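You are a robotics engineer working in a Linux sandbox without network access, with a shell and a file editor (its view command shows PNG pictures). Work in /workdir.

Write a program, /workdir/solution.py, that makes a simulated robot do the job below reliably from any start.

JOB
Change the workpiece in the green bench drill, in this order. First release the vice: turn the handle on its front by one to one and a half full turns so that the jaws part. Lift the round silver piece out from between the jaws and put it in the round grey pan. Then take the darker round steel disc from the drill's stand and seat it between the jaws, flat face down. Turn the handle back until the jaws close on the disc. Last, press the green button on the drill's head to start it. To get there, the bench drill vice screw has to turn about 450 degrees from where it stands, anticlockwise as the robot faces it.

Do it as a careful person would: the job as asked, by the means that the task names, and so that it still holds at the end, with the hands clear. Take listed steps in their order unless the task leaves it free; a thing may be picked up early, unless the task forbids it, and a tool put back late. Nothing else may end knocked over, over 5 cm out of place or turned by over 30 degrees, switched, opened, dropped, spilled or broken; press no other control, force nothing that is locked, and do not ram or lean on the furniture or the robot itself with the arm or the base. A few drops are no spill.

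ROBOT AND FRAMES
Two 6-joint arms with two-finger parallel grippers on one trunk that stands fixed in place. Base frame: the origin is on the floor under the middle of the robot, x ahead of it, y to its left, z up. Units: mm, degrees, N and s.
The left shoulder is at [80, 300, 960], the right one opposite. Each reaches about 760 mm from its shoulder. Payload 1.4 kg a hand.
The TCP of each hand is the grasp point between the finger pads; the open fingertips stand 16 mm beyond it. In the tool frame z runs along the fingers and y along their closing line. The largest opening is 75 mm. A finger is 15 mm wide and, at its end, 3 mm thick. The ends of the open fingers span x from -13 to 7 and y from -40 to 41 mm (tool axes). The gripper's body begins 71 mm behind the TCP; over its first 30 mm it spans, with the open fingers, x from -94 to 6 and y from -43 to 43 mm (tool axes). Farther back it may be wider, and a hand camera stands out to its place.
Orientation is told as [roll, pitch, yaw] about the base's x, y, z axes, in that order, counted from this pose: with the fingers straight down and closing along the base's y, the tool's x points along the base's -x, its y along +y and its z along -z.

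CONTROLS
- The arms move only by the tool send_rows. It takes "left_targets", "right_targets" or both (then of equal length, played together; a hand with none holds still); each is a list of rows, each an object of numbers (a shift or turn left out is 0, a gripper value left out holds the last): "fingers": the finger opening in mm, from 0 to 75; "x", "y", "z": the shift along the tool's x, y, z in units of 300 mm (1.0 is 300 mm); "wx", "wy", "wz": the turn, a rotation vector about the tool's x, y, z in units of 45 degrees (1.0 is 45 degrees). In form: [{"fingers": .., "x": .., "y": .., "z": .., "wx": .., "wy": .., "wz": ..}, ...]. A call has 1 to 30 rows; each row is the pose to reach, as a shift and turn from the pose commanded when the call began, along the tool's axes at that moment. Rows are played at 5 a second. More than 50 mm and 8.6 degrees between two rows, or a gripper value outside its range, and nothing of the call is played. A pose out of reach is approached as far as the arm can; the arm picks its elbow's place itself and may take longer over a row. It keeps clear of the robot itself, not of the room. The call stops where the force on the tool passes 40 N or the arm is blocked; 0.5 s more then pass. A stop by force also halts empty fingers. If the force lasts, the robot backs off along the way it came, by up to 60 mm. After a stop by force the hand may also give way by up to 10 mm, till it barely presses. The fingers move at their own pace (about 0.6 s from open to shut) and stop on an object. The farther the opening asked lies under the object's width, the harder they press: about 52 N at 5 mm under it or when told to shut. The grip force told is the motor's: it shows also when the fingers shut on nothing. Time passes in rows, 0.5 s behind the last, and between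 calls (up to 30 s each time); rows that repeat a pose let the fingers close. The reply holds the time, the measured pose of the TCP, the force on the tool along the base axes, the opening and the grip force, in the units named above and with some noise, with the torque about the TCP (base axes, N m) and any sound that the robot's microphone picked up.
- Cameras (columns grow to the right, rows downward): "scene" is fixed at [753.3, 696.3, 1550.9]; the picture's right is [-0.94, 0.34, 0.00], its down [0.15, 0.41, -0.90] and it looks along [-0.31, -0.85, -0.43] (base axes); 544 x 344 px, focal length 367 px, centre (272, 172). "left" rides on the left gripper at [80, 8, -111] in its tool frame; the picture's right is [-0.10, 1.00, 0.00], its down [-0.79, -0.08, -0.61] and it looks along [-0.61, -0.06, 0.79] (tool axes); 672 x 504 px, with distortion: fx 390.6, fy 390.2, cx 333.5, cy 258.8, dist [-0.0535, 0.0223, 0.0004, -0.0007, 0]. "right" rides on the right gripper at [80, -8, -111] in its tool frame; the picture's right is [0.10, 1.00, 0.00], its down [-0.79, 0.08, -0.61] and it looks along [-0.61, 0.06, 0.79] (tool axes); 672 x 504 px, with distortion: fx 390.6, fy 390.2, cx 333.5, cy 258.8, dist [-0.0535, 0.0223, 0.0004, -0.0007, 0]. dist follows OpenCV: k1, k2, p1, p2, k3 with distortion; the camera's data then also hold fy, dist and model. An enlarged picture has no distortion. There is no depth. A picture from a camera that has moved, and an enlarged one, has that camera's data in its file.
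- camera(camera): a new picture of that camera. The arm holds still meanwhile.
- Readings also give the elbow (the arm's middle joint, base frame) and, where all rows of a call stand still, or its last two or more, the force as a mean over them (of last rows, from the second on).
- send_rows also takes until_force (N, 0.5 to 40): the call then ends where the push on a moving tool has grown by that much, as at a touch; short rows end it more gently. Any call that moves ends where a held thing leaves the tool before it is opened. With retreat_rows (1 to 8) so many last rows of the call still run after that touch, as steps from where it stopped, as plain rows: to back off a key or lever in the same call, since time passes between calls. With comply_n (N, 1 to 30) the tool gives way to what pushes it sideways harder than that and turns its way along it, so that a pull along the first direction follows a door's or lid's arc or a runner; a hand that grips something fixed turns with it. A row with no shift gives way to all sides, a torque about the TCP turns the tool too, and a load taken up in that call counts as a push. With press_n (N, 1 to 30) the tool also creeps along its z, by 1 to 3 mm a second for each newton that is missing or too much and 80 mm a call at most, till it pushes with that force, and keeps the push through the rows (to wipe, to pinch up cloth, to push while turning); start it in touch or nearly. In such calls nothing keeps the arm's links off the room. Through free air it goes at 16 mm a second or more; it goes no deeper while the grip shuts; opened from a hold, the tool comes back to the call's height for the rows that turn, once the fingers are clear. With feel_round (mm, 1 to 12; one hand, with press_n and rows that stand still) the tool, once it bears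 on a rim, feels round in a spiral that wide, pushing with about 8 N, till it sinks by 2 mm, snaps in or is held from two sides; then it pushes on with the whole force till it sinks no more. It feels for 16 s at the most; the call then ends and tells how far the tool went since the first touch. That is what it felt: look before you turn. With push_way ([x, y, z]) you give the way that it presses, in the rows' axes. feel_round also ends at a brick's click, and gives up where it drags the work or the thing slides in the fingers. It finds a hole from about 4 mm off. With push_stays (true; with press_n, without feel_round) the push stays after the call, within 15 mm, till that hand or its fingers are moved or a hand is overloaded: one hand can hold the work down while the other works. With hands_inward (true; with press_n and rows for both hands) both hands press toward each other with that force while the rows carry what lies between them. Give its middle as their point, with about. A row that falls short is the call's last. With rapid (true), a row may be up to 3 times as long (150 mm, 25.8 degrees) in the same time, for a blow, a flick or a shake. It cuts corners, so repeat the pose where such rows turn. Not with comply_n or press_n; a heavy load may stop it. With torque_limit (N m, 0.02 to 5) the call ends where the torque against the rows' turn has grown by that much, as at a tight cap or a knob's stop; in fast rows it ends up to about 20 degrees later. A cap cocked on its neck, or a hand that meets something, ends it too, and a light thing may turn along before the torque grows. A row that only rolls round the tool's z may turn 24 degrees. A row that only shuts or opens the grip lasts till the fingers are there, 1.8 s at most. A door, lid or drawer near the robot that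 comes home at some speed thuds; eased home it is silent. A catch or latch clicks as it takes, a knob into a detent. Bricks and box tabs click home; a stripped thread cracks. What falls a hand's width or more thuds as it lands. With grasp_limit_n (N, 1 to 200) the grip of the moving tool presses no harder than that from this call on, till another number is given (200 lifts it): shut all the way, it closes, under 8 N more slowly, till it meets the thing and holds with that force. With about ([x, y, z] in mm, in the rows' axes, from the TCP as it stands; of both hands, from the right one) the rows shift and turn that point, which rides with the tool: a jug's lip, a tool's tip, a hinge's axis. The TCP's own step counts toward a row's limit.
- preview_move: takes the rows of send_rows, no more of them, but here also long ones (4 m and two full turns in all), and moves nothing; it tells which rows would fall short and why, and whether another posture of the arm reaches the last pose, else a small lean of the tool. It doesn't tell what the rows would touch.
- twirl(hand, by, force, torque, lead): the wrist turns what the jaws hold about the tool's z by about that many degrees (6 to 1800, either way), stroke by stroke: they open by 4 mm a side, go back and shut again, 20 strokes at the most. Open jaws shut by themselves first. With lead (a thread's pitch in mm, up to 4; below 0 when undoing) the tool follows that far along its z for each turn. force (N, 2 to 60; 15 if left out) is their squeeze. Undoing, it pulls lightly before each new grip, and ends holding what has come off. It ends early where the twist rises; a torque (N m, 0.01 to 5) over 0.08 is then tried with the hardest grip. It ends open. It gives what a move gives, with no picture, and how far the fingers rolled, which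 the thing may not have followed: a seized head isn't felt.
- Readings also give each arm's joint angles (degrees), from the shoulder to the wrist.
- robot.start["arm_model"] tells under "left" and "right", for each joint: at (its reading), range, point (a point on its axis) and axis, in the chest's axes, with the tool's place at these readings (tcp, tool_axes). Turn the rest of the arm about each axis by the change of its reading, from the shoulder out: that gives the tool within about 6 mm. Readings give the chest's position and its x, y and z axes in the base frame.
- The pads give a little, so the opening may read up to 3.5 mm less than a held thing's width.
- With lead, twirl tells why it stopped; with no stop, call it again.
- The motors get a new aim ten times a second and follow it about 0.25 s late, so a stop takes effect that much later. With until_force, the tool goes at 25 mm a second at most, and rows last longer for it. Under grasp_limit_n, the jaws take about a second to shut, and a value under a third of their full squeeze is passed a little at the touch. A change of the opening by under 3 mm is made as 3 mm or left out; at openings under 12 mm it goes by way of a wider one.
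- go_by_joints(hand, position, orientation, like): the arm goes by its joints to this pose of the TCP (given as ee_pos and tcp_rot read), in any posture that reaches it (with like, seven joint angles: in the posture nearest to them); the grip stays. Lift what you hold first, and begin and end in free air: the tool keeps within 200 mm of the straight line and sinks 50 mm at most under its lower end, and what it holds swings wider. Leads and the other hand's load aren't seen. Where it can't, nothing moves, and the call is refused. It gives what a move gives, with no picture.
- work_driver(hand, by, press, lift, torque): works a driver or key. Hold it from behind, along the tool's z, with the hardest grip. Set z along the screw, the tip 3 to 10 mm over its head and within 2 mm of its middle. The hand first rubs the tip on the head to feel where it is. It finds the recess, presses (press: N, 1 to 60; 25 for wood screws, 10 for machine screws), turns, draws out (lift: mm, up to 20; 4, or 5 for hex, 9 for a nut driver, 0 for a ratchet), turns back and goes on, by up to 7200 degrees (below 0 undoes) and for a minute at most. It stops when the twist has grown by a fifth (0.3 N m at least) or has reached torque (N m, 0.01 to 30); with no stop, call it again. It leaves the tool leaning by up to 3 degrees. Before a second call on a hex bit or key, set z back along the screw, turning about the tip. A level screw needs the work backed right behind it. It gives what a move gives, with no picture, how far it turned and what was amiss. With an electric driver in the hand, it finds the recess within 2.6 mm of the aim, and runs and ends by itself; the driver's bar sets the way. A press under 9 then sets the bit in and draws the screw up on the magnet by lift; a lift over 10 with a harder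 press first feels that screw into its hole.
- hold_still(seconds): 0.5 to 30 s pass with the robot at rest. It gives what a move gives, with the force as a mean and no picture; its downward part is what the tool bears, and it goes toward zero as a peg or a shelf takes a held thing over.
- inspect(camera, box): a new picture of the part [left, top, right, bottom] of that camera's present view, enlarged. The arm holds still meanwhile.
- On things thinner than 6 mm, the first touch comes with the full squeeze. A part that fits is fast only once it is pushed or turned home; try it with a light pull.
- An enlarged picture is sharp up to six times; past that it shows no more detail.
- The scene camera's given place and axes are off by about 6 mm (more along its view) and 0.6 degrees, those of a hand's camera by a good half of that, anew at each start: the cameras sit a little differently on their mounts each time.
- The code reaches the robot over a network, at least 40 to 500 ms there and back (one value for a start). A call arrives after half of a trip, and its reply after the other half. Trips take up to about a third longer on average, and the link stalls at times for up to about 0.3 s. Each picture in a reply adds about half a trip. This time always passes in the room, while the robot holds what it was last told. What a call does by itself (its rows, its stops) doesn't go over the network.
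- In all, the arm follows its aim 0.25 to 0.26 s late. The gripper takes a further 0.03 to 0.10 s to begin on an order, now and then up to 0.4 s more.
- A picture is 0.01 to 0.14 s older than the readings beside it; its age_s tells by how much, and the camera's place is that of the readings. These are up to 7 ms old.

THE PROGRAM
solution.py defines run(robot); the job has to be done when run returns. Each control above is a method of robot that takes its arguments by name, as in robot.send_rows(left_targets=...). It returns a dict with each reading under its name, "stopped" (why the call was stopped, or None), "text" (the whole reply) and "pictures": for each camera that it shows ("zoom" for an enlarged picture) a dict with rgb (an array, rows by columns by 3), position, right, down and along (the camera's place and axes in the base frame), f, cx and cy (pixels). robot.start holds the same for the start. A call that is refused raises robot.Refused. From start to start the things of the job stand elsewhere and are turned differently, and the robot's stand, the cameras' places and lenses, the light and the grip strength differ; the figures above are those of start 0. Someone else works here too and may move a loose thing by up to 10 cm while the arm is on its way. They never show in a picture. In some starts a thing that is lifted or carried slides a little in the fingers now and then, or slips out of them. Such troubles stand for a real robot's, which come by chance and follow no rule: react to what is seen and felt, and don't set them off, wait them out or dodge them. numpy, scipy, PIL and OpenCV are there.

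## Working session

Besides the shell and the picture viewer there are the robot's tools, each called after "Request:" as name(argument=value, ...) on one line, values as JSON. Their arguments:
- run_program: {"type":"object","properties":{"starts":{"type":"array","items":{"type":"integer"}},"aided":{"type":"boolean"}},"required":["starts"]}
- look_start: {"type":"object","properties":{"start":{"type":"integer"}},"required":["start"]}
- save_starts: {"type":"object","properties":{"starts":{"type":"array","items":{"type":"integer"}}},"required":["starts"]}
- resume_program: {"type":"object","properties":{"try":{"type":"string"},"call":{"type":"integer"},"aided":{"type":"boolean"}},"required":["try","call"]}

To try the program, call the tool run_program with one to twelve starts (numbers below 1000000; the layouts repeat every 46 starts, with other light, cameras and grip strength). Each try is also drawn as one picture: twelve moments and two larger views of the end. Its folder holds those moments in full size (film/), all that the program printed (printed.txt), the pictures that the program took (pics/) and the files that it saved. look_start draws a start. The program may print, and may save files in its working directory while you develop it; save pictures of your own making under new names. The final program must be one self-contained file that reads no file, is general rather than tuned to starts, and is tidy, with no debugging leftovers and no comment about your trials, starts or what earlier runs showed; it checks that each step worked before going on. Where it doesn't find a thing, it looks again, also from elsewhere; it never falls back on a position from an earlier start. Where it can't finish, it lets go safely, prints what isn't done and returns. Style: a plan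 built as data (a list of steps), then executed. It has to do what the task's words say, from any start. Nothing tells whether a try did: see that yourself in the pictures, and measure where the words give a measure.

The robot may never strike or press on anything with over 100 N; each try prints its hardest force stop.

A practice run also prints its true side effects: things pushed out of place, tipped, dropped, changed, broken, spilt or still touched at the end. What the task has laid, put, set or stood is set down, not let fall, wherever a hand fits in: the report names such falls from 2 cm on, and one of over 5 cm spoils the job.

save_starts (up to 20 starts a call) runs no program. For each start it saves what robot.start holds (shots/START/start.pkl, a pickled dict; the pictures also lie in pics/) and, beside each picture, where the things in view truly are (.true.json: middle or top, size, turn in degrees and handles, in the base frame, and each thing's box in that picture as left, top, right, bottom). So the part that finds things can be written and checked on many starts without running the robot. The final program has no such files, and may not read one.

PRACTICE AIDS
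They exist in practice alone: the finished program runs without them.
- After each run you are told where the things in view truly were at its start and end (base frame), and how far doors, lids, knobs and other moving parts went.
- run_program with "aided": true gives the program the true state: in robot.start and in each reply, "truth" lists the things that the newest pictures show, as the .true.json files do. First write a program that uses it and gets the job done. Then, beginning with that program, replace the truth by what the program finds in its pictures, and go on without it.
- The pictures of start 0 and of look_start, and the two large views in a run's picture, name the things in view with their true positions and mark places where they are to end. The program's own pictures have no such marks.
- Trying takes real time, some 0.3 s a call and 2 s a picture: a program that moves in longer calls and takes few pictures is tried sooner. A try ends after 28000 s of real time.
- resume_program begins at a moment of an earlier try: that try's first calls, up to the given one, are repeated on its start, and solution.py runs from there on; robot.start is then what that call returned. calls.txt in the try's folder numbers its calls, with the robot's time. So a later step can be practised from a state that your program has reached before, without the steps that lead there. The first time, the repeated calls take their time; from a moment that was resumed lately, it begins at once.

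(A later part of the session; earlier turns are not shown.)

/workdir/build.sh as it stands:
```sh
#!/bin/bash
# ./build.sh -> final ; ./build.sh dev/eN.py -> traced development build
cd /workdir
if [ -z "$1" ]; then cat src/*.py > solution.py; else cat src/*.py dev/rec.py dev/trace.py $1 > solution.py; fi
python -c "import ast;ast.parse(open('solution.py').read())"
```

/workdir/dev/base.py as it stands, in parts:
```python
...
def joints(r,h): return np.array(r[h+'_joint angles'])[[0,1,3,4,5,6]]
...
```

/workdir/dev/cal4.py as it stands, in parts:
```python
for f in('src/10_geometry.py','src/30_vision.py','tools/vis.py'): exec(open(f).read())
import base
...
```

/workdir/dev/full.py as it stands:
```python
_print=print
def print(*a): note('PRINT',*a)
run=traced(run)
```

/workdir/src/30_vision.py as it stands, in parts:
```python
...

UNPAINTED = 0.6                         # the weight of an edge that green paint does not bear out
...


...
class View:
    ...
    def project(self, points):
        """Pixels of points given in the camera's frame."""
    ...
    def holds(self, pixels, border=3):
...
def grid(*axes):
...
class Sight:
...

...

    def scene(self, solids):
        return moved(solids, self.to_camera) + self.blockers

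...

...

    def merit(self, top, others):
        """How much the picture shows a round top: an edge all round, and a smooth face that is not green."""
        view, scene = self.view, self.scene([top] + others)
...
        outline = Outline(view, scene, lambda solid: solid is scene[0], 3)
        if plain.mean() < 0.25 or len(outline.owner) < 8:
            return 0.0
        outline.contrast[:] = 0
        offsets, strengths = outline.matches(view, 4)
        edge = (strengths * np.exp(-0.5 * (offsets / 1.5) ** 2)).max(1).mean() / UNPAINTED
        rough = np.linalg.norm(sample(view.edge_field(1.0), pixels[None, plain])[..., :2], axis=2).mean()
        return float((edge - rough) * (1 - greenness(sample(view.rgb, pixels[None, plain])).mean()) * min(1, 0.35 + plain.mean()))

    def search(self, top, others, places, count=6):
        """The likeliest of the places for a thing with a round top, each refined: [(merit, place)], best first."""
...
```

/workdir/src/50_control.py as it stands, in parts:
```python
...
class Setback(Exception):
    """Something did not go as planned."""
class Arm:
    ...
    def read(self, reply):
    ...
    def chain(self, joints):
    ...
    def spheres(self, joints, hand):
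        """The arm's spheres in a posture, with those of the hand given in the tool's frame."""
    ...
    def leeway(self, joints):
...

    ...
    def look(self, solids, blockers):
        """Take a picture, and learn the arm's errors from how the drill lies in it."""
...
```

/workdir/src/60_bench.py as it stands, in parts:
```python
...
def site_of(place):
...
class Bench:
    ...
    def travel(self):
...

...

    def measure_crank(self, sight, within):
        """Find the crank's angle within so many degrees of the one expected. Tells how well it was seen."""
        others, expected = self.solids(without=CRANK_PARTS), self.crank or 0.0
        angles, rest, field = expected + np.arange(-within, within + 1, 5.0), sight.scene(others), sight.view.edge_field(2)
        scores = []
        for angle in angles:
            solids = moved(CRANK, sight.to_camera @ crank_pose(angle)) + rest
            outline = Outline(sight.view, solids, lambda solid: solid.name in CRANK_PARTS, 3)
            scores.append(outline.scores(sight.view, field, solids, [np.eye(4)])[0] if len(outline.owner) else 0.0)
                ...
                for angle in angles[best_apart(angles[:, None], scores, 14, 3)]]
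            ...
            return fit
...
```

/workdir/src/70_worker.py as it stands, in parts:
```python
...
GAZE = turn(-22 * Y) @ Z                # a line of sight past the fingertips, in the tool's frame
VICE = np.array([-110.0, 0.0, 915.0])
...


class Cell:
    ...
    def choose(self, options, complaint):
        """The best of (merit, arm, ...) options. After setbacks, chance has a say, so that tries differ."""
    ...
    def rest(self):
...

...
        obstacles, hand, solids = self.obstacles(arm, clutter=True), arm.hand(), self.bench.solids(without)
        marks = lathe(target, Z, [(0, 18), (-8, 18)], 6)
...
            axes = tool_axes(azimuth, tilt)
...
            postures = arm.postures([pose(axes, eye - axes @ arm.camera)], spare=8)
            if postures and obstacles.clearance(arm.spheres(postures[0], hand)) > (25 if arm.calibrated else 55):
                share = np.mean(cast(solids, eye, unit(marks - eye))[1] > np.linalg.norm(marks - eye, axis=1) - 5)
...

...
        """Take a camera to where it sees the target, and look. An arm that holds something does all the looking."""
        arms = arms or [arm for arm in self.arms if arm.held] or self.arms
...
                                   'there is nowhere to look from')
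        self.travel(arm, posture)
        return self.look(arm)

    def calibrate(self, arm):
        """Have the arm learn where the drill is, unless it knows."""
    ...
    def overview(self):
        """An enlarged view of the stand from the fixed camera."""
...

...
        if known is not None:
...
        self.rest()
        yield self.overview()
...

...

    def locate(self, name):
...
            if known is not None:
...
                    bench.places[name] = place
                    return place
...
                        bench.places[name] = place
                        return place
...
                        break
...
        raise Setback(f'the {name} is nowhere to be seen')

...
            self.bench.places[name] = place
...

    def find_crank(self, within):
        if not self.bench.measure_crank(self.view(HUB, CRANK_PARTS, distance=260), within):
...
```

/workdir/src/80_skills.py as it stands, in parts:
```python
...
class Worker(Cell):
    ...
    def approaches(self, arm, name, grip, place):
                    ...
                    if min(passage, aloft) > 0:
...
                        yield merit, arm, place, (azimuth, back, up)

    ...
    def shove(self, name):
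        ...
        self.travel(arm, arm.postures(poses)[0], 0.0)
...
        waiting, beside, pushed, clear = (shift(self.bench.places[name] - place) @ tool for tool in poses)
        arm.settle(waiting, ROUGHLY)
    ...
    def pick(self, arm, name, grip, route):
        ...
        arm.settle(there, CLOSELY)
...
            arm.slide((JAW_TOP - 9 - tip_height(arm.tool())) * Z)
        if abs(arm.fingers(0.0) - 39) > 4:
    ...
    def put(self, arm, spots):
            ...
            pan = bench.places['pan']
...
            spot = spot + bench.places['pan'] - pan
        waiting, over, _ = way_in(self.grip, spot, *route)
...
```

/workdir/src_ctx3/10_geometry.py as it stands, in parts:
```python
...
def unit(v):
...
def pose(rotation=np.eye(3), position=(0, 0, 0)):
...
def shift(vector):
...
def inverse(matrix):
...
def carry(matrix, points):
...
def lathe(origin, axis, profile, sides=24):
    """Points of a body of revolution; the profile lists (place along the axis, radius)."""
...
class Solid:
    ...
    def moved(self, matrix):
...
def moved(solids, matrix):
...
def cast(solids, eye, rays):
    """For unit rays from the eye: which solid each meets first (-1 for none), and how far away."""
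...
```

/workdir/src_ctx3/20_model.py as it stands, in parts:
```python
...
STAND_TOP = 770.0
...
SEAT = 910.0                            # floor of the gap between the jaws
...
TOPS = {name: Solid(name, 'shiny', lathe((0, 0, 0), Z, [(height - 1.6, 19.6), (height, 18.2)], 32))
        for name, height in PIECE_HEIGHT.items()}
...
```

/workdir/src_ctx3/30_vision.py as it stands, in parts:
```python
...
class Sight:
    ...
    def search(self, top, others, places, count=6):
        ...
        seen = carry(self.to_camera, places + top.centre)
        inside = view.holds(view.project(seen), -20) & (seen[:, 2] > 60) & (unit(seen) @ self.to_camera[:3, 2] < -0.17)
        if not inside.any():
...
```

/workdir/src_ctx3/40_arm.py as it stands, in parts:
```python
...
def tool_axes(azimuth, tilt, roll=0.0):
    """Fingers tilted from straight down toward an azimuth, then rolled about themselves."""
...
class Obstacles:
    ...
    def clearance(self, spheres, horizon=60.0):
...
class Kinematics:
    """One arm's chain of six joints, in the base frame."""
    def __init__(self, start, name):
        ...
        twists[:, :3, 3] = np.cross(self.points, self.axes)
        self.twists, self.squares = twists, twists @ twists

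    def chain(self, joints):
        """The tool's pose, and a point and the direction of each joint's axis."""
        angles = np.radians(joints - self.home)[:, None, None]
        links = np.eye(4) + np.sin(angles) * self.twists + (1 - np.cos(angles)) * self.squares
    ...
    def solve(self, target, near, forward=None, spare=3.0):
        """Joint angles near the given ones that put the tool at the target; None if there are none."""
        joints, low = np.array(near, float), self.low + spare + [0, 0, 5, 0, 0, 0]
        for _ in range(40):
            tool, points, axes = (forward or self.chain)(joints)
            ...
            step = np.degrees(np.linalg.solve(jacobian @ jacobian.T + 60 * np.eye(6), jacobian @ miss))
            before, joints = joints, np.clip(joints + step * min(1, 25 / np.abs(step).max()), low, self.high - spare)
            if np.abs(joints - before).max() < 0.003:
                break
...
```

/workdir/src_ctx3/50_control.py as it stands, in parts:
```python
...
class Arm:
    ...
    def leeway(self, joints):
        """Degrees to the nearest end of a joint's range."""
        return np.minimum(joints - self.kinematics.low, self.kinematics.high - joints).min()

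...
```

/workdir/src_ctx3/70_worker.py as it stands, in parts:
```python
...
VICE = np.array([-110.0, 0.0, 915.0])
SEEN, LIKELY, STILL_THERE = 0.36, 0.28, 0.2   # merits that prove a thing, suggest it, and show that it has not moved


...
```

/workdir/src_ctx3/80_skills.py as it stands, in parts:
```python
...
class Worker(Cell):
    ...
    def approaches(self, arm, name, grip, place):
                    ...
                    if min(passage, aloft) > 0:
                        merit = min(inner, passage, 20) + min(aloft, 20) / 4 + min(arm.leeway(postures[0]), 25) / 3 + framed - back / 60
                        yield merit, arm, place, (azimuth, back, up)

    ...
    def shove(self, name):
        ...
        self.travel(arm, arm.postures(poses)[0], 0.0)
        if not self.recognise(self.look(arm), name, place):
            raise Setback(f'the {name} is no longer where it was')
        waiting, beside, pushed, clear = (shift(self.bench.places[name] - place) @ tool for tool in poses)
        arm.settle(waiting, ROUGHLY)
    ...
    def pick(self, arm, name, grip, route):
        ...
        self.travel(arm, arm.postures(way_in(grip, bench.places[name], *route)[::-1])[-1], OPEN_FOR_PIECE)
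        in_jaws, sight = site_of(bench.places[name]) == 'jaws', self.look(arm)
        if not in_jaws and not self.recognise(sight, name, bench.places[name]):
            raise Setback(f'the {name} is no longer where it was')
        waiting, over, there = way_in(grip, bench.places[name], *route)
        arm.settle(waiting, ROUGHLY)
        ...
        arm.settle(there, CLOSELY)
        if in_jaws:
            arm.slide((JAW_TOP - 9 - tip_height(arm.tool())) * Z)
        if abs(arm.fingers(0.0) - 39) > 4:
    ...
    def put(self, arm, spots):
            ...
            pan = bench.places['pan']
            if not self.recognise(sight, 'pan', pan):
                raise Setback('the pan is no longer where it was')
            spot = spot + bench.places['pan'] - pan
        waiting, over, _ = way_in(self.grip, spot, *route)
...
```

```bash
cd /workdir && cp -r src src_ctx3 && python - <<'E'
import re
def sub(path, old, new, count=1):
    s=open(path).read(); assert s.count(old)>=1, (path, old); open(path,'w').write(s.replace(old,new,count))

# ---- vision: share of a top that is in view
sub('src/30_vision.py', '''    def merit(self, top, others):
        """How much the picture shows a round top: an edge all round, and a smooth face that is not green."""
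        view, scene = self.view, self.scene([top] + others)
        face = carry(self.to_camera, lathe(top.centre, Z, [(0, share * top.radius) for share in (0.25, 0.55, 0.8)], 16))
        pixels = view.project(face)
        plain = (cast(scene, np.zeros(3), unit(face))[0] == 0) & view.holds(pixels)
        outline''', '''    def face(self, top, others):
        """Pixels spread over a round top, and which of them are in plain view, from high enough above it."""
        points = carry(self.to_camera, lathe(top.centre, Z, [(0, share * top.radius) for share in (0.25, 0.55, 0.8)], 16))
        pixels, rays = self.view.project(points), unit(points)
        plain = cast(self.scene([top] + others), np.zeros(3), rays)[0] == 0
        return pixels, plain & self.view.holds(pixels) & (rays @ self.to_camera[:3, 2] < -GRAZING)

    def merit(self, top, others):
        """How much the picture shows a round top: an edge all round, and a smooth face that is not green."""
        view, scene = self.view, self.scene([top] + others)
        pixels, plain = self.face(top, others)
        outline''')
sub('src/30_vision.py', "@ self.to_camera[:3, 2] < -0.17)", "@ self.to_camera[:3, 2] < -GRAZING)")
sub('src/30_vision.py', "green paint does not bear out\n", "green paint does not bear out\nGRAZING = 0.17                          # the sine of the least angle under which a flat top can be made out\n")

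sub('src/60_bench.py', '''    def measure_crank(''', '''    def check(self, sight, name, place, within):
        """Seek a thing around a place: (merit, where it is, the share of it that the sight could show)."""
        share = sight.face(TOPS[name].moved(shift(place)), self.solids(without={name}))[1].mean()
        found = self.search(sight, name, place, within) if share > 0.25 else []
        return (*found[0], share) if found else (0.0, place, share)

    def measure_crank(''')

sub('src/50_control.py', '''        """Degrees to the nearest end of a joint's range."""
        return np.minimum(joints - self.kinematics.low, self.kinematics.high - joints).min()''',
'''        """Degrees to the nearest end of a joint's range, or millimetres to the full stretch if those are fewer."""
        stretch = (joints[2] / 7.2) ** 2 - 1
        return min(stretch, np.minimum(joints - self.kinematics.low, self.kinematics.high - joints).min())''')

s=open('src/70_worker.py').read()
a=s.index('    def viewpoints('); b=s.index('    def calibrate(')
s=s[:a]+'''    def viewpoints(self, arm, target, distance, without, used):
        """Options (merit, arm, posture) from which the arm's camera sees the target, if possible from a new side."""
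        obstacles, hand, solids = self.obstacles(arm, clutter=True), arm.hand(), self.bench.solids(without)
        marks = lathe(target, Z, [(0, 18), (-8, 18)], 6)
        for azimuth, tilt, farther in grid(np.arange(-120, 121, 20), np.arange(0, 61, 15), (0, 110)):
            axes = tool_axes(azimuth, tilt)
            gaze = axes @ GAZE
            eye = target - (distance + farther) * gaze
            postures = arm.postures([pose(axes, eye - axes @ arm.camera)], spare=8)
            if postures and obstacles.clearance(arm.spheres(postures[0], hand)) > (25 if arm.calibrated else 55):
                share = np.mean(cast(solids, eye, unit(marks - eye))[1] > np.linalg.norm(marks - eye, axis=1) - 5)
                novelty = min([0.4] + [np.linalg.norm(unit(target - sight.eye()) - gaze) for sight in used])
                merit = 30 * share + 15 * unit(VICE - eye) @ gaze + 20 * min(0.7, -gaze[2]) + 30 * novelty - farther / 20
                yield merit - 20 * (-gaze[2] < GRAZING) * bool(without & set(TOPS)) - np.abs(postures[0] - arm.joints).mean() / 5, arm, postures[0]

    def view(self, target, without, arms=None, distance=290, used=()):
        """Take a camera to where it sees the target, and look. An arm that holds something does all the looking."""
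        arms = arms or [arm for arm in self.arms if arm.held] or self.arms
        arm, posture = self.choose((option for arm in arms for option in self.viewpoints(arm, target, distance, without, used)),
                                   'there is nowhere to look from')
        self.travel(arm, posture)
        return self.look(arm)

'''+s[b:]
a=s.index('    def sights('); b=s.index('    def find_crank(')
s=s[:a]+'''    def sights(self, name, known, used):
        """Views in which to seek a thing: where it was, from the fixed camera, then all over the stand."""
        if known is not None:
            yield self.view(known + TOPS[name].centre, {name})
        self.rest()
        yield self.overview()
        for target in SEARCH_TARGETS:
            yield self.view(np.array(target, float), {name}, distance=340, used=used)

    def evidence(self, sights, name, place):
        """How much the sights together speak for a thing at a place, and where the best of them has it."""
        checks = [self.bench.check(sight, name, place, 8) for sight in sights]
        return sum(merit - CHANCE * share for merit, _, share in checks), max(checks, key=lambda check: check[0])[1]

    def locate(self, name):
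        """Find a loose thing and note its place. Looks are added, from other sides, until the evidence is enough."""
        bench, sights = self.bench, []
        known = bench.places.pop(name, None)
        for sight in self.sights(name, known, sights):
            sights.append(sight)
            if known is not None:
                merit, place, _ = bench.check(sight, name, known, 14)
                if merit > LIKELY:
                    bench.places[name] = place
                    return place
            for place in [place for merit, place in bench.search(sight, name)[:2] if merit > CHANCE]:
                for closer in (True, True, False):
                    evidence, place = self.evidence(sights, name, place)
                    if evidence > PROOF and len(sights) > 1:
                        bench.places[name] = place
                        return place
                    if evidence < LIKELY - CHANCE or not closer:
                        break
                    sights.append(self.view(place + TOPS[name].centre, {name}, distance=240, used=sights))
        raise Setback(f'the {name} is nowhere to be seen')

    def recognise(self, sight, name):
        """Note where exactly a thing is. It is a setback if the sight shows its place without it."""
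        merit, place, share = self.bench.check(sight, name, self.bench.places[name], 14)
        if merit > CHANCE:
            self.bench.places[name] = place
        elif share > 0.5 and merit < CHANCE / 2:
            raise Setback(f'the {name} is no longer where it was')

'''+s[b:]
s=s.replace("SEEN, LIKELY, STILL_THERE = 0.36, 0.28, 0.2   # merits that prove a thing, suggest it, and show that it has not moved\n",
'''SEARCH_TARGETS = [(-290, 0, STAND_TOP), (-220, 130, STAND_TOP), (-260, -150, STAND_TOP), (-60, 0, SEAT),
                  (-40, 190, STAND_TOP), (-40, -190, STAND_TOP), (-170, 0, STAND_TOP + 20)]
CHANCE, LIKELY = 0.15, 0.28             # merits that anything may reach, and that suggest the thing sought
PROOF = 0.42                            # merit beyond chance, over several sights, that proves it
''')
open('src/70_worker.py','w').write(s)
sub('src/30_vision.py','''    def scene(self, solids):''','''    def eye(self):
        return inverse(self.to_camera)[:3, 3]

    def scene(self, solids):''')

p='src/80_skills.py'
sub(p,'''        if not self.recognise(self.look(arm), name, place):
            raise Setback(f'the {name} is no longer where it was')
''','''        self.recognise(self.look(arm), name)
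''')
sub(p,'''        in_jaws, sight = site_of(bench.places[name]) == 'jaws', self.look(arm)
        if not in_jaws and not self.recognise(sight, name, bench.places[name]):
            raise Setback(f'the {name} is no longer where it was')
''','''        self.recognise(self.look(arm), name)
''')
sub(p,'''        if in_jaws:
''','''        if site_of(bench.places[name]) == 'jaws':
''')
sub(p,'''            if not self.recognise(sight, 'pan', pan):
                raise Setback('the pan is no longer where it was')
''','''            self.recognise(sight, 'pan')
''')
sub(p,'''                        merit = min(inner, passage, 20) + min(aloft, 20) / 4 + min(arm.leeway(postures[0]), 25) / 3 + framed - back / 60
''','''                        leeway = min(map(arm.leeway, postures + outer))
                        merit = min(inner, passage, 2 * leeway, 20) + min(aloft, 20) / 4 + min(leeway, 25) / 3 + framed - back / 60
''')
E
python - <<'E'
exec(open('/workdir/tools/load.py').read())
import pickle
s=pickle.load(open('/workdir/shots/0/start.pkl','rb')); k=Kinematics(s,'right')
for th in (2,7,11,20,26,35,50):
    q=k.home.copy(); q[2]=th; t,p,a=k.chain(q); print(th, round(np.linalg.norm(p[3]-p[1]),1), round((th/7.2)**2-1,1))
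E
sed -n 1,12p dev/plan1.py | cut -c1-200
```

```text
2 513.5 -0.9
7 515.3 -0.1
11 516.1 1.3
20 515.5 6.7
26 513.3 12.0
35 507.4 22.6
50 490.6 47.2
exec(open('/workdir/dev/fake.py').read())
def fmt(m):
    if not m: return 'NONE'
    tilt=round(np.degrees(np.arctan2(m[2][0,2],-m[2][2,2])))
    return f'{m[1].name[0]}{m[0]:.0f} t{tilt} {tuple(int(x) for x in m[3])}'
for n in [int(a) for a in sys.argv[1:]]:
    w=fake(n); b=w.bench; t=time.time(); b.crank+=435; out=[]
    for name,site in (('silver piece','pan'),('steel disc','jaws')):
        for k in range(5):
            place=b.places[name]
            if site_of(place)==site: break
            spots=b.spots(site); m=best(w.transfers(name,place,spots))
```

```bash
cd /workdir && python - <<'E'
def sub(path, old, new, count=1):
    s=open(path).read(); assert s.count(old)>=1, (path, old); open(path,'w').write(s.replace(old,new,count))
sub('src/40_arm.py','''        self.twists, self.squares = twists, twists @ twists
''','''        self.twists, self.squares = twists, twists @ twists
        upper, lower = (np.cross(self.axes[2], self.points[k + 1] - self.points[k]) for k in (1, 2))
        self.straight = self.home[2] - np.degrees(np.arccos(unit(upper) @ unit(lower)))
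        self.low[2] = max(self.low[2], self.straight)
''')
sub('src/40_arm.py','''        joints, low = np.array(near, float), self.low + spare + [0, 0, 5, 0, 0, 0]
''','''        joints = np.array(near, float)
''')
sub('src/40_arm.py','''            before, joints = joints, np.clip(joints + step * min(1, 25 / np.abs(step).max()), low, self.high - spare)
''','''            step *= min(1, 25 / np.abs(step).max())
            before, joints = joints, np.clip(joints + step, self.low + spare, self.high - spare)
''')
sub('src/50_control.py','''        stretch = (joints[2] / 7.2) ** 2 - 1
''','''        stretch = ((joints[2] - self.kinematics.straight) / 7.2) ** 2
''')
E
python - <<'E'
exec(open('/workdir/tools/load.py').read())
import pickle
s=pickle.load(open('/workdir/shots/0/start.pkl','rb')); k=Kinematics(s,'right'); print(k.straight,k.low)
E
export OMP_NUM_THREADS=1; (python dev/plan1.py 0 5 8 19 > v/p1.txt &  python dev/plan1.py 17 28 31 39 > v/p2.txt; wait); cat v/p1.txt v/p2.txt
```

```text
13.77319674316199 [-148.          -88.           13.77319674  -88.            2.         -118.        ]
0 r46 t80 (45, 70, 4)>-121(45, 70, 4) | r48 t50 (30, 70, 4)>-211(0, 110, 4) | r48 t50 (45, 110, 4)>-121(30, 70, 4) | r46 t80 (45, 70, 4)>-4(45, 70, 4) 74
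5 r49 t80 (90, 70, 4)>-121(45, 70, 4) | r49 t42 (45, 70, 4)>-181(75, 70, 4) | shove l37 to [-295.  -15.] | l43 t56 (15, 45, 45)>-121(-60, 70, 4) | r50 t80 (45, 70, 4)>-4(90, 70, 4) 103
8 l46 t80 (-45, 70, 4)>-121(-90, 70, 4) | r46 t50 (-15, 70, 4)>-221(60, 70, 4) | shove l36 to [-180.  104.] | l41 t50 (-60, 110, 4)>-121(-60, 70, 4) | l46 t80 (-90, 70, 4)>-4(-45, 70, 4) 78
19 r25 t85 (45, 70, 4)>-146(45, 70, 4) | r32 t56 (45, 70, 4)>-199(75, 110, 4) | l34 t56 (-30, 110, 4)>-146(-15, 70, 4) | r27 t85 (75, 70, 4)>-4(45, 70, 4) 40
17 l50 t80 (-90, 70, 4)>-121(-105, 70, 4) | r41 t56 (-45, 70, 4)>-266(-30, 110, 4) | r27 t56 (-90, 110, 4)>-121(-45, 70, 4) | l50 t80 (-90, 70, 4)>-4(-90, 70, 4) 53
28 r46 t80 (60, 70, 4)>-121(45, 70, 4) | r49 t42 (45, 70, 4)>-294(15, 70, 4) | shove l28 to [-201.   98.] | l42 t56 (-60, 110, 4)>-146(-30, 70, 4) | r46 t80 (45, 70, 4)>-4(60, 70, 4) 83
31 l50 t80 (-90, 70, 4)>-121(-105, 70, 4) | r47 t50 (-30, 70, 4)>-247(-15, 110, 4) | l40 t50 (-90, 110, 4)>-121(-90, 70, 4) | l50 t80 (-90, 70, 4)>-4(-90, 70, 4) 67
39 r51 t80 (90, 70, 4)>-121(45, 70, 4) | r41 t50 (60, 70, 4)>-189(75, 110, 4) | l38 t56 (0, 110, 4)>-146(30, 70, 4) | r50 t80 (45, 70, 4)>-4(90, 70, 4) 53
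```

```bash
cd /workdir
./build.sh dev/full.py
```

```text
(no output)
```

Request:
run_program(starts=[0,8,19], aided=true)

```text
start 0: the program ran to its end; ended at 557 s after 319 calls; force stops 5, the hardest at 42 N; side effects: none; picture: runs/017_start0/film.png
truly, at the start (base frame, mm): bench drill vice screw middle [522.0, -3.0, 908.0], turned to 450.0 degrees (shut -2700.0, open 4095.0); aluminium billet middle [727.0, -78.0, 924.0], turned -180.0 degrees; drip pan top [488.0, -125.0, 774.0], turned -108.0 degrees; steel billet middle [416.0, 6.0, 780.0], turned -53.0 degrees; bench drill vice top [726.0, -77.0, 910.0], turned -110.0 degrees; bench drill start button middle [683.0, -38.0, 1240.0], slid to -0.0 (shut 0.0, open 4.0); drip pan middle [488.0, -125.0, 790.0], turned -108.0 degrees; bench drill vice jaw middle [636.0, -45.0, 908.0], slid to 5.0 (shut -30.0, open 46.0); bench drill spindle middle [729.0, -79.0, 1093.0], turned to 0.0 degrees (shut 0.0, open 360.0)
truly, at the end (base frame, mm): bench drill vice screw middle [523.0, -2.0, 905.0], turned to 712.0 degrees (shut -2700.0, open 4095.0); aluminium billet middle [493.0, -122.0, 788.0], turned 150.0 degrees; drip pan top [488.0, -125.0, 774.0], turned -108.0 degrees; steel billet middle [730.0, -76.0, 920.0], turned -52.0 degrees; bench drill vice top [726.0, -77.0, 910.0], turned -110.0 degrees; bench drill start button middle [683.0, -38.0, 1240.0], slid to -0.0 (shut 0.0, open 4.0); drip pan middle [488.0, -125.0, 790.0], turned -108.0 degrees; bench drill vice jaw middle [638.0, -46.0, 908.0], slid to 7.9 (shut -30.0, open 46.0)
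truly, parts that move: bench drill vice screw turns from -2700 (shut) to 4095 (open) degrees: 450 at the start, 12.1 to 712 on the way, 712 at the end; bench drill start button slides from 0 (shut) to 4 (open) mm: -0 at the start, -0 to 4 on the way, -0 at the end; bench drill vice jaw slides from -30 (shut) to 46 (open) mm: 5 at the start, 0.1 to 7.9 on the way, 7.9 at the end; bench drill spindle turns from 0 (shut) to 360 (open) degrees: 0 at the start, 0 to 698095 on the way, 698095 at the end; bench drill stop button slides from 0 (shut) to 4 (open) mm: -0 at the start, -0 to -0 on the way, -0 at the end; bench drill quill slides from 0 (shut) to 85 (open) mm: -0 at the start, -0 to -0 on the way, 0 at the end; bench drill feed lever turns from 0 (shut) to 140 (open) degrees: -0 at the start, -0 to -0 on the way, -0 at the end

start 8: the program ran to its end; ended at 694 s after 300 calls; force stops 1, the hardest at 40 N; side effects: none; picture: runs/017_start8/film.png
truly, at the start (base frame, mm): bench drill vice screw middle [513.0, -57.0, 908.0], turned to 450.0 degrees (shut -2700.0, open 4095.0); aluminium billet middle [711.0, 35.0, 924.0], turned -135.0 degrees; drip pan top [551.0, -142.0, 774.0], turned 49.0 degrees; steel billet middle [499.0, -13.0, 780.0], turned 111.0 degrees; bench drill vice top [709.0, 34.0, 910.0], turned -65.0 degrees; bench drill start button middle [651.0, 32.0, 1240.0], slid to -0.0 (shut 0.0, open 4.0); drip pan middle [551.0, -142.0, 790.0], turned 49.0 degrees; bench drill vice jaw middle [623.0, -6.0, 908.0], slid to 5.0 (shut -30.0, open 46.0)
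truly, at the end (base frame, mm): bench drill vice screw middle [512.0, -56.0, 905.0], turned to 713.8 degrees (shut -2700.0, open 4095.0); aluminium billet middle [548.0, -153.0, 788.0], turned -105.0 degrees; drip pan top [551.0, -142.0, 774.0], turned 49.0 degrees; steel billet middle [713.0, 34.0, 920.0], turned -177.0 degrees; bench drill vice top [709.0, 34.0, 910.0], turned -65.0 degrees; bench drill start button middle [651.0, 32.0, 1240.0], slid to -0.0 (shut 0.0, open 4.0); drip pan middle [551.0, -142.0, 790.0], turned 49.0 degrees; bench drill vice jaw middle [625.0, -5.0, 908.0], slid to 7.9 (shut -30.0, open 46.0)
truly, parts that move: bench drill vice screw turns from -2700 (shut) to 4095 (open) degrees: 450 at the start, 12.9 to 713.8 on the way, 713.8 at the end; bench drill start button slides from 0 (shut) to 4 (open) mm: -0 at the start, -0 to 4 on the way, -0 at the end; bench drill vice jaw slides from -30 (shut) to 46 (open) mm: 5 at the start, 0.1 to 7.9 on the way, 7.9 at the end; bench drill spindle turns from 0 (shut) to 360 (open) degrees: 0 at the start, 0 to 183325 on the way, 183325 at the end; bench drill quill slides from 0 (shut) to 85 (open) mm: -0 at the start, -0 to -0 on the way, 0 at the end; bench drill stop button slides from 0 (shut) to 4 (open) mm: -0 at the start, -0 to -0 on the way, -0 at the end; bench drill feed lever turns from 0 (shut) to 140 (open) degrees: -0 at the start, -0 to -0 on the way, -0 at the end

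start 19: the program ran to its end; ended at 433 s after 187 calls; force stops 0; side effects: billet tipped; billet on the floor; billet was dropped, not set down; picture: runs/017_start19/film.png
truly, at the start (base frame, mm): bench drill vice screw middle [572.0, 47.0, 908.0], turned to 450.0 degrees (shut -2700.0, open 4095.0); aluminium billet middle [777.0, -28.0, 924.0], turned -180.0 degrees; drip pan top [574.0, -21.0, 774.0], turned -94.0 degrees; steel billet middle [458.0, 82.0, 780.0], turned 155.0 degrees; bench drill vice top [776.0, -27.0, 910.0], turned -110.0 degrees; bench drill start button middle [733.0, 12.0, 1240.0], slid to -0.0 (shut 0.0, open 4.0); drip pan middle [574.0, -21.0, 790.0], turned -94.0 degrees; bench drill vice jaw middle [686.0, 5.0, 908.0], slid to 5.0 (shut -30.0, open 46.0)
truly, at the end (base frame, mm): bench drill vice screw middle [573.0, 48.0, 906.0], turned to 15.1 degrees (shut -2700.0, open 4095.0); drip pan top [574.0, -21.0, 774.0], turned -94.0 degrees; steel billet middle [458.0, 82.0, 780.0], turned 155.0 degrees; bench drill vice top [776.0, -27.0, 910.0], turned -110.0 degrees; bench drill start button middle [733.0, 12.0, 1240.0], slid to -0.0 (shut 0.0, open 4.0); drip pan middle [574.0, -21.0, 790.0], turned -94.0 degrees; bench drill vice jaw middle [681.0, 7.0, 908.0], slid to 0.2 (shut -30.0, open 46.0); bench drill spindle middle [779.0, -29.0, 1093.0], turned to 0.0 degrees (shut 0.0, open 360.0); bench drill quill middle [779.0, -29.0, 1175.0], slid to -0.0 (shut 0.0, open 85.0); bench drill stop button middle [717.0, -30.0, 1240.0], slid to -0.0 (shut 0.0, open 4.0); bench drill feed lever middle [743.0, -117.0, 1283.0], turned to -0.0 degrees (shut 0.0, open 140.0)
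truly, parts that move: bench drill vice screw turns from -2700 (shut) to 4095 (open) degrees: 450 at the start, 15.1 to 450.1 on the way, 15.1 at the end; bench drill start button slides from 0 (shut) to 4 (open) mm: -0 at the start, -0 to -0 on the way, -0 at the end; bench drill vice jaw slides from -30 (shut) to 46 (open) mm: 5 at the start, 0.2 to 5 on the way, 0.2 at the end; bench drill spindle turns from 0 (shut) to 360 (open) degrees: 0 at the start, 0 to 0 on the way, 0 at the end; bench drill stop button slides from 0 (shut) to 4 (open) mm: -0 at the start, -0 to -0 on the way, -0 at the end; bench drill quill slides from 0 (shut) to 85 (open) mm: -0 at the start, -0 to -0 on the way, -0 at the end; bench drill feed lever turns from 0 (shut) to 140 (open) degrees: -0 at the start, -0 to -0 on the way, -0 at the end
```

```bash
cd /workdir && cut -c1-250 runs/017_start19/trace.txt | awk -F'[][]' '$2>=57 && $2<=100' | grep -v "search\|choose" | head -70
```

```text
[57]   follow 11 miss [-0.4  2.8  2.1] dq [ 0.3  0.1 -0.4 -0.2  0.2  0.2] F [-0.6 -0.4 -0.7]
[58] look#9 right sup 0.46 585 nudge [ 1.8  0.1  0.6 -0.  -0.3 -0.4] tool [-182.9 -143.3 1078.1]
[59] fingers 58.0 -> 57.9 tool [-182.3 -143.2 1078.5] F [0.7 0.4 1.1]
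[60]   follow 8 miss [ 0.2 -1.6 -0.7] dq [-0.1 -0.2  0.2  0.2 -0.1 -0. ] F [0.8 1.3 2.4]
[61] look#10 right sup 0.36 550 nudge [ 2.1  2.2  2.3  0.2 -0.6  0.4] tool [-57.8 -56.9 968.5]
[61] settle True [-0.  -3.  -3.3]
[62]   follow 8 miss [-0.8  1.   7.7] dq [ 0.1 -3.1  5.6 -3.5  0.2 -0.1] F [ 3.   2.7 -1.1]
[63] look#11 right sup 0.26 664 nudge [ 2.4  3.3  4.7 -0.7  0.3  0.7] tool [ -8.3  -7.5 966.7]
[64]   follow 1 miss [ 0.9 -0.9  0.6] dq [-0.1  0.2 -0.4  0.1 -0.2 -0. ] F [ 0.2 -0.5  1.9]
[64] settle True [ 0.4 -1.9  0.1]
[65]   follow 3 miss [  0.7   0.4 -11.4] dq [ 0.   3.9 -6.2  3.1  0.1  0.1] F [-0.1 -0.3  0.7]
[66]   follow 1 miss [-0.1  0.1 -7.3] dq [ 0.   0.3  0.8 -0.7  0.1  0. ] F [ 0.4  0.  -2.9]
[67]   follow 1 miss [-1.2 -1.1  2.9] dq [-0.  -1.2  1.1  0.8 -0.2  0. ] F [-3.4 -1.8  0.5]
[67] settle True [-0.9 -0.8 -0.5]
[68]   follow 4 miss [-0.1  2.6 10.3] dq [ 0.1  0.1 -1.4 -0.1 -0.1 -0.1] F [ 5.9  5.2 -0.5]
[69] fingers 0.0 -> 39.0 tool [ -9.5  -2.9 940.2] F [-1.6 -1.8 -0.1]
[69] PRINT setback: the right arm cannot follow its way
[70] PRINT setback: the right arm cannot follow its way
[72]   follow 30 miss [3.7 2.3 2.7] dq [-0.1  0.4 -1.1  0.   0.1 -0.1] F [ 2.7  3.1 -2.2] 39.0 (array([-250.1, -132.2,  899. ]), 53) believed [-255.  -144.1  916.5]
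[73] look#12 right sup 0.35 437 nudge [-0.3 -1.9 -0.   0.5  0.1 -0.1] tool [-244.7 -123.1  940. ]
[74] look#13 right sup 0.36 419 nudge [-0.2  0.2 -0.1  0.   0.  -0. ] tool [-244.8 -123.   939.9]
[74] in hand 0.32 82 [ 0.1 -0.1 -1.2 -0.  -2.5 -0.2]
[75]   follow 25 miss [1.5 0.8 4.4] dq [-0.1 -0.1 -0.7  0.6 -0.  -0.1] F [0.1 0.7 1.4] 39.0 (array([-170.4,  -50. ,  949. ]), 2) believed [-167.9  -48.6  947.4]
[76] look#14 right sup 0.39 452 nudge [-0.1 -2.1 -0.1 -0.1 -0.1 -0.1] tool [-171.2  -50.5  979.6]
[76] in hand 0.35 86 [ 1.9  0.1 -1.6  0.   2.6 -0. ]
[76] settle True [-0.4  0.4  4.6]
[77]   follow 8 miss [-1.4 -1.  -0.2] dq [-0.  -0.3  1.  -1.1 -0.2  0.2] F [-8.3 -8.3 -0.3] 39.0 (array([-124. ,    0.9,  941. ]), 1) believed [-122.2   -0.8  938.8]
[78] look#15 right sup 0.43 470 nudge [-1.7 -0.4  0.1  0.  -0.3 -0.3] tool [-125.5   -0.3  971.4]
[78] in hand 0.28 84 [-1.3  0.   0.1 -0.   1.5 -0.1]
[79]   follow 2 miss [ 0.4 -0.5  2.7] dq [-0.  -0.2  0.2 -0.5  0.2  0.3] F [ 3.1  5.  -0.3] 39.0 (array([-120.5,    0.1,  937. ]), 3) believed [-120.4   -0.3  937.8]
[79] settle True [ 0.3 -0.6  2.8]
[80]   follow 4 miss [-0.4 -0.   2.7] dq [ 0.  -0.2  0.3 -0.6 -0.1 -0. ] F [ 0.2 -0.9  1.3] 39.0 (array([-119.6,    0.4,  928. ]), 3) believed [-120.6   -0.1  927.6]
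[81]   follow 2 miss [0.7 0.8 6.9] dq [ 0.  -0.2 -0.  -1.1  0.   0. ] F [-0.7 -0.3  5.2] 39.0 (array([-118.6,    0.8,  927. ]), 4) believed [-119.2    1.   926.9]
[82] fingers 58.0 -> 57.9 tool [-121.4   -1.5  957.3] F [-0.2 -0.2  2.6]
[83]   follow 10 miss [ 0.2 -0.6 -4.6] dq [-0.1  0.4  0.2 -0.1 -0.1 -0.1] F [ 5.1  3.5 -1.8]
[84]   follow 24 miss [-4.3 -1.4 -4.7] dq [-0.   0.4  0.8 -0.  -0.2 -0.3] F [-2.6 -0.4  0.4]
[85]   follow 11 miss [2.7 2.2 0.3] dq [-0.2  0.5 -0.8  0.   0.2 -0. ] F [-10.3  -0.   -5.6]
[86] look#16 left sup 0.38 455 nudge [-1.   0.8  2.  -0.3 -0.6  0. ] tool [-242.6   42.4 1044.6]
[87]   follow 5 miss [ 0.5  1.7 -5.1] dq [-0.2  0.3  0.6 -0.8 -0.1 -0. ] F [ 5.8 -0.7  2.7]
[88] look#17 left sup 0.3 241 nudge [-0.3 -0.5  0.1 -0.2  0.2  0.2] tool [-292.6  -34.5  923.5]
[89] fingers 58.0 -> 57.6 tool [-293.1  -34.7  923.3] F [-3.5  1.2  0.2]
[90]   follow 14 miss [ 0.1 -1.9  3.2] dq [ 0.2 -0.2 -0.2  0.1  0.1 -0.2] F [-12.8   1.   -4.2]
[91] look#18 left sup 0.37 405 nudge [ 2.6  0.6 -0.3  0.3  0.3  0.1] tool [-180.9   -3.5 1009.3]
[92]   follow 1 miss [ 0.5 -0.4  0.6] dq [ 0.   0.  -0.1 -0.1  0.1  0.1] F [ 8.1 -1.5  4.2]
[92] settle True [ 1.3 -1.5  1.4]
[93]   follow 7 miss [-1.   1.7 -1.1] dq [-0.2  0.1 -0.3  0.6 -0.1  0.4] F [-10.1   1.4  -1.5]
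[94] look#19 left sup 0.37 275 nudge [ 0.   0.7 -0.9  0.  -0.1  0.1] tool [-126.     3.5  971.7]
[95]   follow 1 miss [ 1.6 -0.8  1.5] dq [ 0.1  1.3 -2.8  1.5 -0.  -0.1] F [-10.    0.9  -1.2]
[95] settle True [ 1.5 -0.4  1.2]
[96]   follow 2 miss [-3.4  0.5 -9.5] dq [-0.  -0.5  2.3 -0.8 -0.1 -0.3] F [17.3 -1.3  1.9]
[97]   follow 1 miss [ 1.7 -0.6  5.3] dq [ 0.  -0.2 -0.2 -0.4  0.  -0.1] F [-9.   1.6 -3.5]
[97] settle True [ 0.9 -0.4  3.3]
[98] fingers 0.0 -> 38.7 tool [-123.8    0.9  967.8] F [ 7.5 -1.3  0.8]
[99]   follow 2 miss [-0.8  0.6  0.9] dq [ 0.   0.1 -0.6  0.7  0.4  0.3] F [-9.3  2.3 -3.4] 38.7 (array([-122.2,    4.8,  934. ]), 2) believed [-125.4    2.   934.4]
[99] settle True [-0.8  0.6  0.9]
[100]   follow 7 miss [-1.2  1.4 -4.3] dq [-0.1 -0.3  1.5 -1.  -0.1 -0. ] F [-2.8  1.5 -2.1] 38.7 (array([-181.1,    5.7,  961. ]), 1) believed [-183.8    2.8  961.4]
```

```bash
cd /workdir && grep -h "PRINT\|TEXT\|real time" runs/017_start0/trace.txt runs/017_start8/trace.txt | cut -c1-260
```

```text
[8] PRINT done: find the drill and the things around it
[53] PRINT done: release the vice
[104] PRINT done: put the silver piece in the pan
[153] PRINT done: seat the steel disc between the jaws
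[231] PRINT done: close the jaws on the disc
[242]    TEXT ['heard: click'] None
[244]    TEXT ['stops so far: 1, the hardest at 42 N', 'stopped in row 1 (left hand): the force on the tool passed its limit at 42 N (the readings are from after the stop); the commanded pose is now the measured one'] stopped in row 1 (left hand): the force on
[244] PRINT setback: the left arm was stopped: stopped in row 1 (left hand): the force on the tool passed its limit at 42 N (the readings are from after the stop); the commanded pose is now the measured one
[245]    TEXT ['stops so far: 1, the hardest at 42 N'] None
[246]    TEXT ['stops so far: 1, the hardest at 42 N'] None
[247]    TEXT ['stops so far: 1, the hardest at 42 N'] None
[249]    TEXT ['stops so far: 1, the hardest at 42 N'] None
[251]    TEXT ['stops so far: 1, the hardest at 42 N'] None
[252]    TEXT ['stops so far: 1, the hardest at 42 N'] None
[253]    TEXT ['stops so far: 1, the hardest at 42 N'] None
[254]    TEXT ['stops so far: 1, the hardest at 42 N'] None
[255]    TEXT ['heard: click', 'stops so far: 1, the hardest at 42 N'] None
[256]    TEXT ['stops so far: 1, the hardest at 42 N'] None
[257]    TEXT ['stops so far: 2, the hardest at 42 N', 'stopped in row 1 (left hand): the force on the tool passed its limit at 40 N (the readings are from after the stop); the commanded pose is now the measured one'] stopped in row 1 (left hand): the force on
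[257] PRINT setback: the left arm was stopped: stopped in row 1 (left hand): the force on the tool passed its limit at 40 N (the readings are from after the stop); the commanded pose is now the measured one
[258]    TEXT ['stops so far: 2, the hardest at 42 N'] None
[259]    TEXT ['stops so far: 2, the hardest at 42 N'] None
[260]    TEXT ['stops so far: 2, the hardest at 42 N'] None
[262]    TEXT ['stops so far: 2, the hardest at 42 N'] None
[264]    TEXT ['stops so far: 2, the hardest at 42 N'] None
[265]    TEXT ['stops so far: 2, the hardest at 42 N'] None
[266]    TEXT ['stops so far: 2, the hardest at 42 N'] None
[267]    TEXT ['heard: click', 'stops so far: 2, the hardest at 42 N'] None
[268]    TEXT ['stops so far: 2, the hardest at 42 N'] None
[269]    TEXT ['stops so far: 3, the hardest at 42 N', 'stopped in row 1 (left hand): the force on the tool passed its limit at 41 N (the readings are from after the stop); the commanded pose is now the measured one'] stopped in row 1 (left hand): the force on
[269] PRINT setback: the left arm was stopped: stopped in row 1 (left hand): the force on the tool passed its limit at 41 N (the readings are from after the stop); the commanded pose is now the measured one
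[270]    TEXT ['stops so far: 3, the hardest at 42 N'] None
[271]    TEXT ['stops so far: 3, the hardest at 42 N'] None
[272]    TEXT ['stops so far: 3, the hardest at 42 N'] None
[274]    TEXT ['stops so far: 3, the hardest at 42 N'] None
[275]    TEXT ['stops so far: 3, the hardest at 42 N'] None
[277]    TEXT ['stops so far: 3, the hardest at 42 N'] None
[278]    TEXT ['stops so far: 3, the hardest at 42 N'] None
[279]    TEXT ['stops so far: 3, the hardest at 42 N'] None
[280]    TEXT ['stops so far: 3, the hardest at 42 N'] None
[281]    TEXT ['heard: click', 'stops so far: 3, the hardest at 42 N'] None
[282]    TEXT ['stops so far: 3, the hardest at 42 N'] None
[283]    TEXT ['stops so far: 4, the hardest at 42 N', 'stopped in row 1 (left hand): the force on the tool passed its limit at 40 N (the readings are from after the stop); the commanded pose is now the measured one'] stopped in row 1 (left hand): the force on
[283] PRINT setback: the left arm was stopped: stopped in row 1 (left hand): the force on the tool passed its limit at 40 N (the readings are from after the stop); the commanded pose is now the measured one
[284]    TEXT ['stops so far: 4, the hardest at 42 N'] None
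[285]    TEXT ['stops so far: 4, the hardest at 42 N'] None
[286]    TEXT ['stops so far: 4, the hardest at 42 N'] None
[288]    TEXT ['stops so far: 4, the hardest at 42 N'] None
[289]    TEXT ['stops so far: 4, the hardest at 42 N'] None
[291]    TEXT ['stops so far: 4, the hardest at 42 N'] None
[292]    TEXT ['stops so far: 4, the hardest at 42 N'] None
[293]    TEXT ['stops so far: 4, the hardest at 42 N'] None
[294]    TEXT ['stops so far: 4, the hardest at 42 N'] None
[295]    TEXT ['heard: click', 'stops so far: 4, the hardest at 42 N'] None
[296]    TEXT ['stops so far: 4, the hardest at 42 N'] None
[297]    TEXT ['stops so far: 5, the hardest at 42 N', 'stopped in row 1 (left hand): the force on the tool passed its limit at 41 N (the readings are from after the stop); the commanded pose is now the measured one'] stopped in row 1 (left hand): the force on
[297] PRINT setback: the left arm was stopped: stopped in row 1 (left hand): the force on the tool passed its limit at 41 N (the readings are from after the stop); the commanded pose is now the measured one
[298]    TEXT ['stops so far: 5, the hardest at 42 N'] None
[299]    TEXT ['stops so far: 5, the hardest at 42 N'] None
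[300]    TEXT ['stops so far: 5, the hardest at 42 N'] None
[301]    TEXT ['stops so far: 5, the hardest at 42 N'] None
[302]    TEXT ['stops so far: 5, the hardest at 42 N'] None
[304]    TEXT ['stops so far: 5, the hardest at 42 N'] None
[305]    TEXT ['stops so far: 5, the hardest at 42 N'] None
[306]    TEXT ['stops so far: 5, the hardest at 42 N'] None
[307]    TEXT ['stops so far: 5, the hardest at 42 N'] None
[308]    TEXT ['stops so far: 5, the hardest at 42 N'] None
[310]    TEXT ['stops so far: 5, the hardest at 42 N'] None
[311]    TEXT ['stops so far: 5, the hardest at 42 N'] None
[312]    TEXT ['stops so far: 5, the hardest at 42 N'] None
[313]    TEXT ['stops so far: 5, the hardest at 42 N'] None
[314]    TEXT ['stops so far: 5, the hardest at 42 N'] None
[315]    TEXT ['stops so far: 5, the hardest at 42 N'] None
[316]    TEXT ['stops so far: 5, the hardest at 42 N'] None
[317]    TEXT ['stops so far: 5, the hardest at 42 N'] None
[318] PRINT done: start the drill
[319]    TEXT ['stops so far: 5, the hardest at 42 N'] None
[319] PRINT done: draw the hands back
[319] real time 1129.41 cpu 126.13
[8] PRINT done: find the drill and the things around it
[54] PRINT done: release the vice
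[109] PRINT done: put the silver piece in the pan
[180] PRINT setback: the steel disc does not go down
[194] PRINT done: seat the steel disc between the jaws
[274] PRINT done: close the jaws on the disc
[283]    TEXT ['heard: click'] None
[284]    TEXT ['stops so far: 1, the hardest at 40 N', 'stopped in row 1 (right hand): the force on the tool passed its limit at 40 N (the readings are from after the stop); the commanded pose is now the measured one'] stopped in row 1 (right hand): the force 
[284] PRINT setback: the right arm was stopped: stopped in row 1 (right hand): the force on the tool passed its limit at 40 N (the readings are from after the stop); the commanded pose is now the measured one
[285]    TEXT ['stops so far: 1, the hardest at 40 N'] None
[286]    TEXT ['stops so far: 1, the hardest at 40 N'] None
[287]    TEXT ['stops so far: 1, the hardest at 40 N'] None
[289]    TEXT ['stops so far: 1, the hardest at 40 N'] None
[291]    TEXT ['stops so far: 1, the hardest at 40 N'] None
[292]    TEXT ['stops so far: 1, the hardest at 40 N'] None
[293]    TEXT ['stops so far: 1, the hardest at 40 N'] None
[294]    TEXT ['heard: click', 'stops so far: 1, the hardest at 40 N'] None
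[295]    TEXT ['stops so far: 1, the hardest at 40 N'] None
[296]    TEXT ['stops so far: 1, the hardest at 40 N'] None
[297]    TEXT ['stops so far: 1, the hardest at 40 N'] None
[298]    TEXT ['stops so far: 1, the hardest at 40 N'] None
[299] PRINT done: start the drill
[300]    TEXT ['stops so far: 1, the hardest at 40 N'] None
[300] PRINT done: draw the hands back
[300] real time 1341.84 cpu 145.49
```

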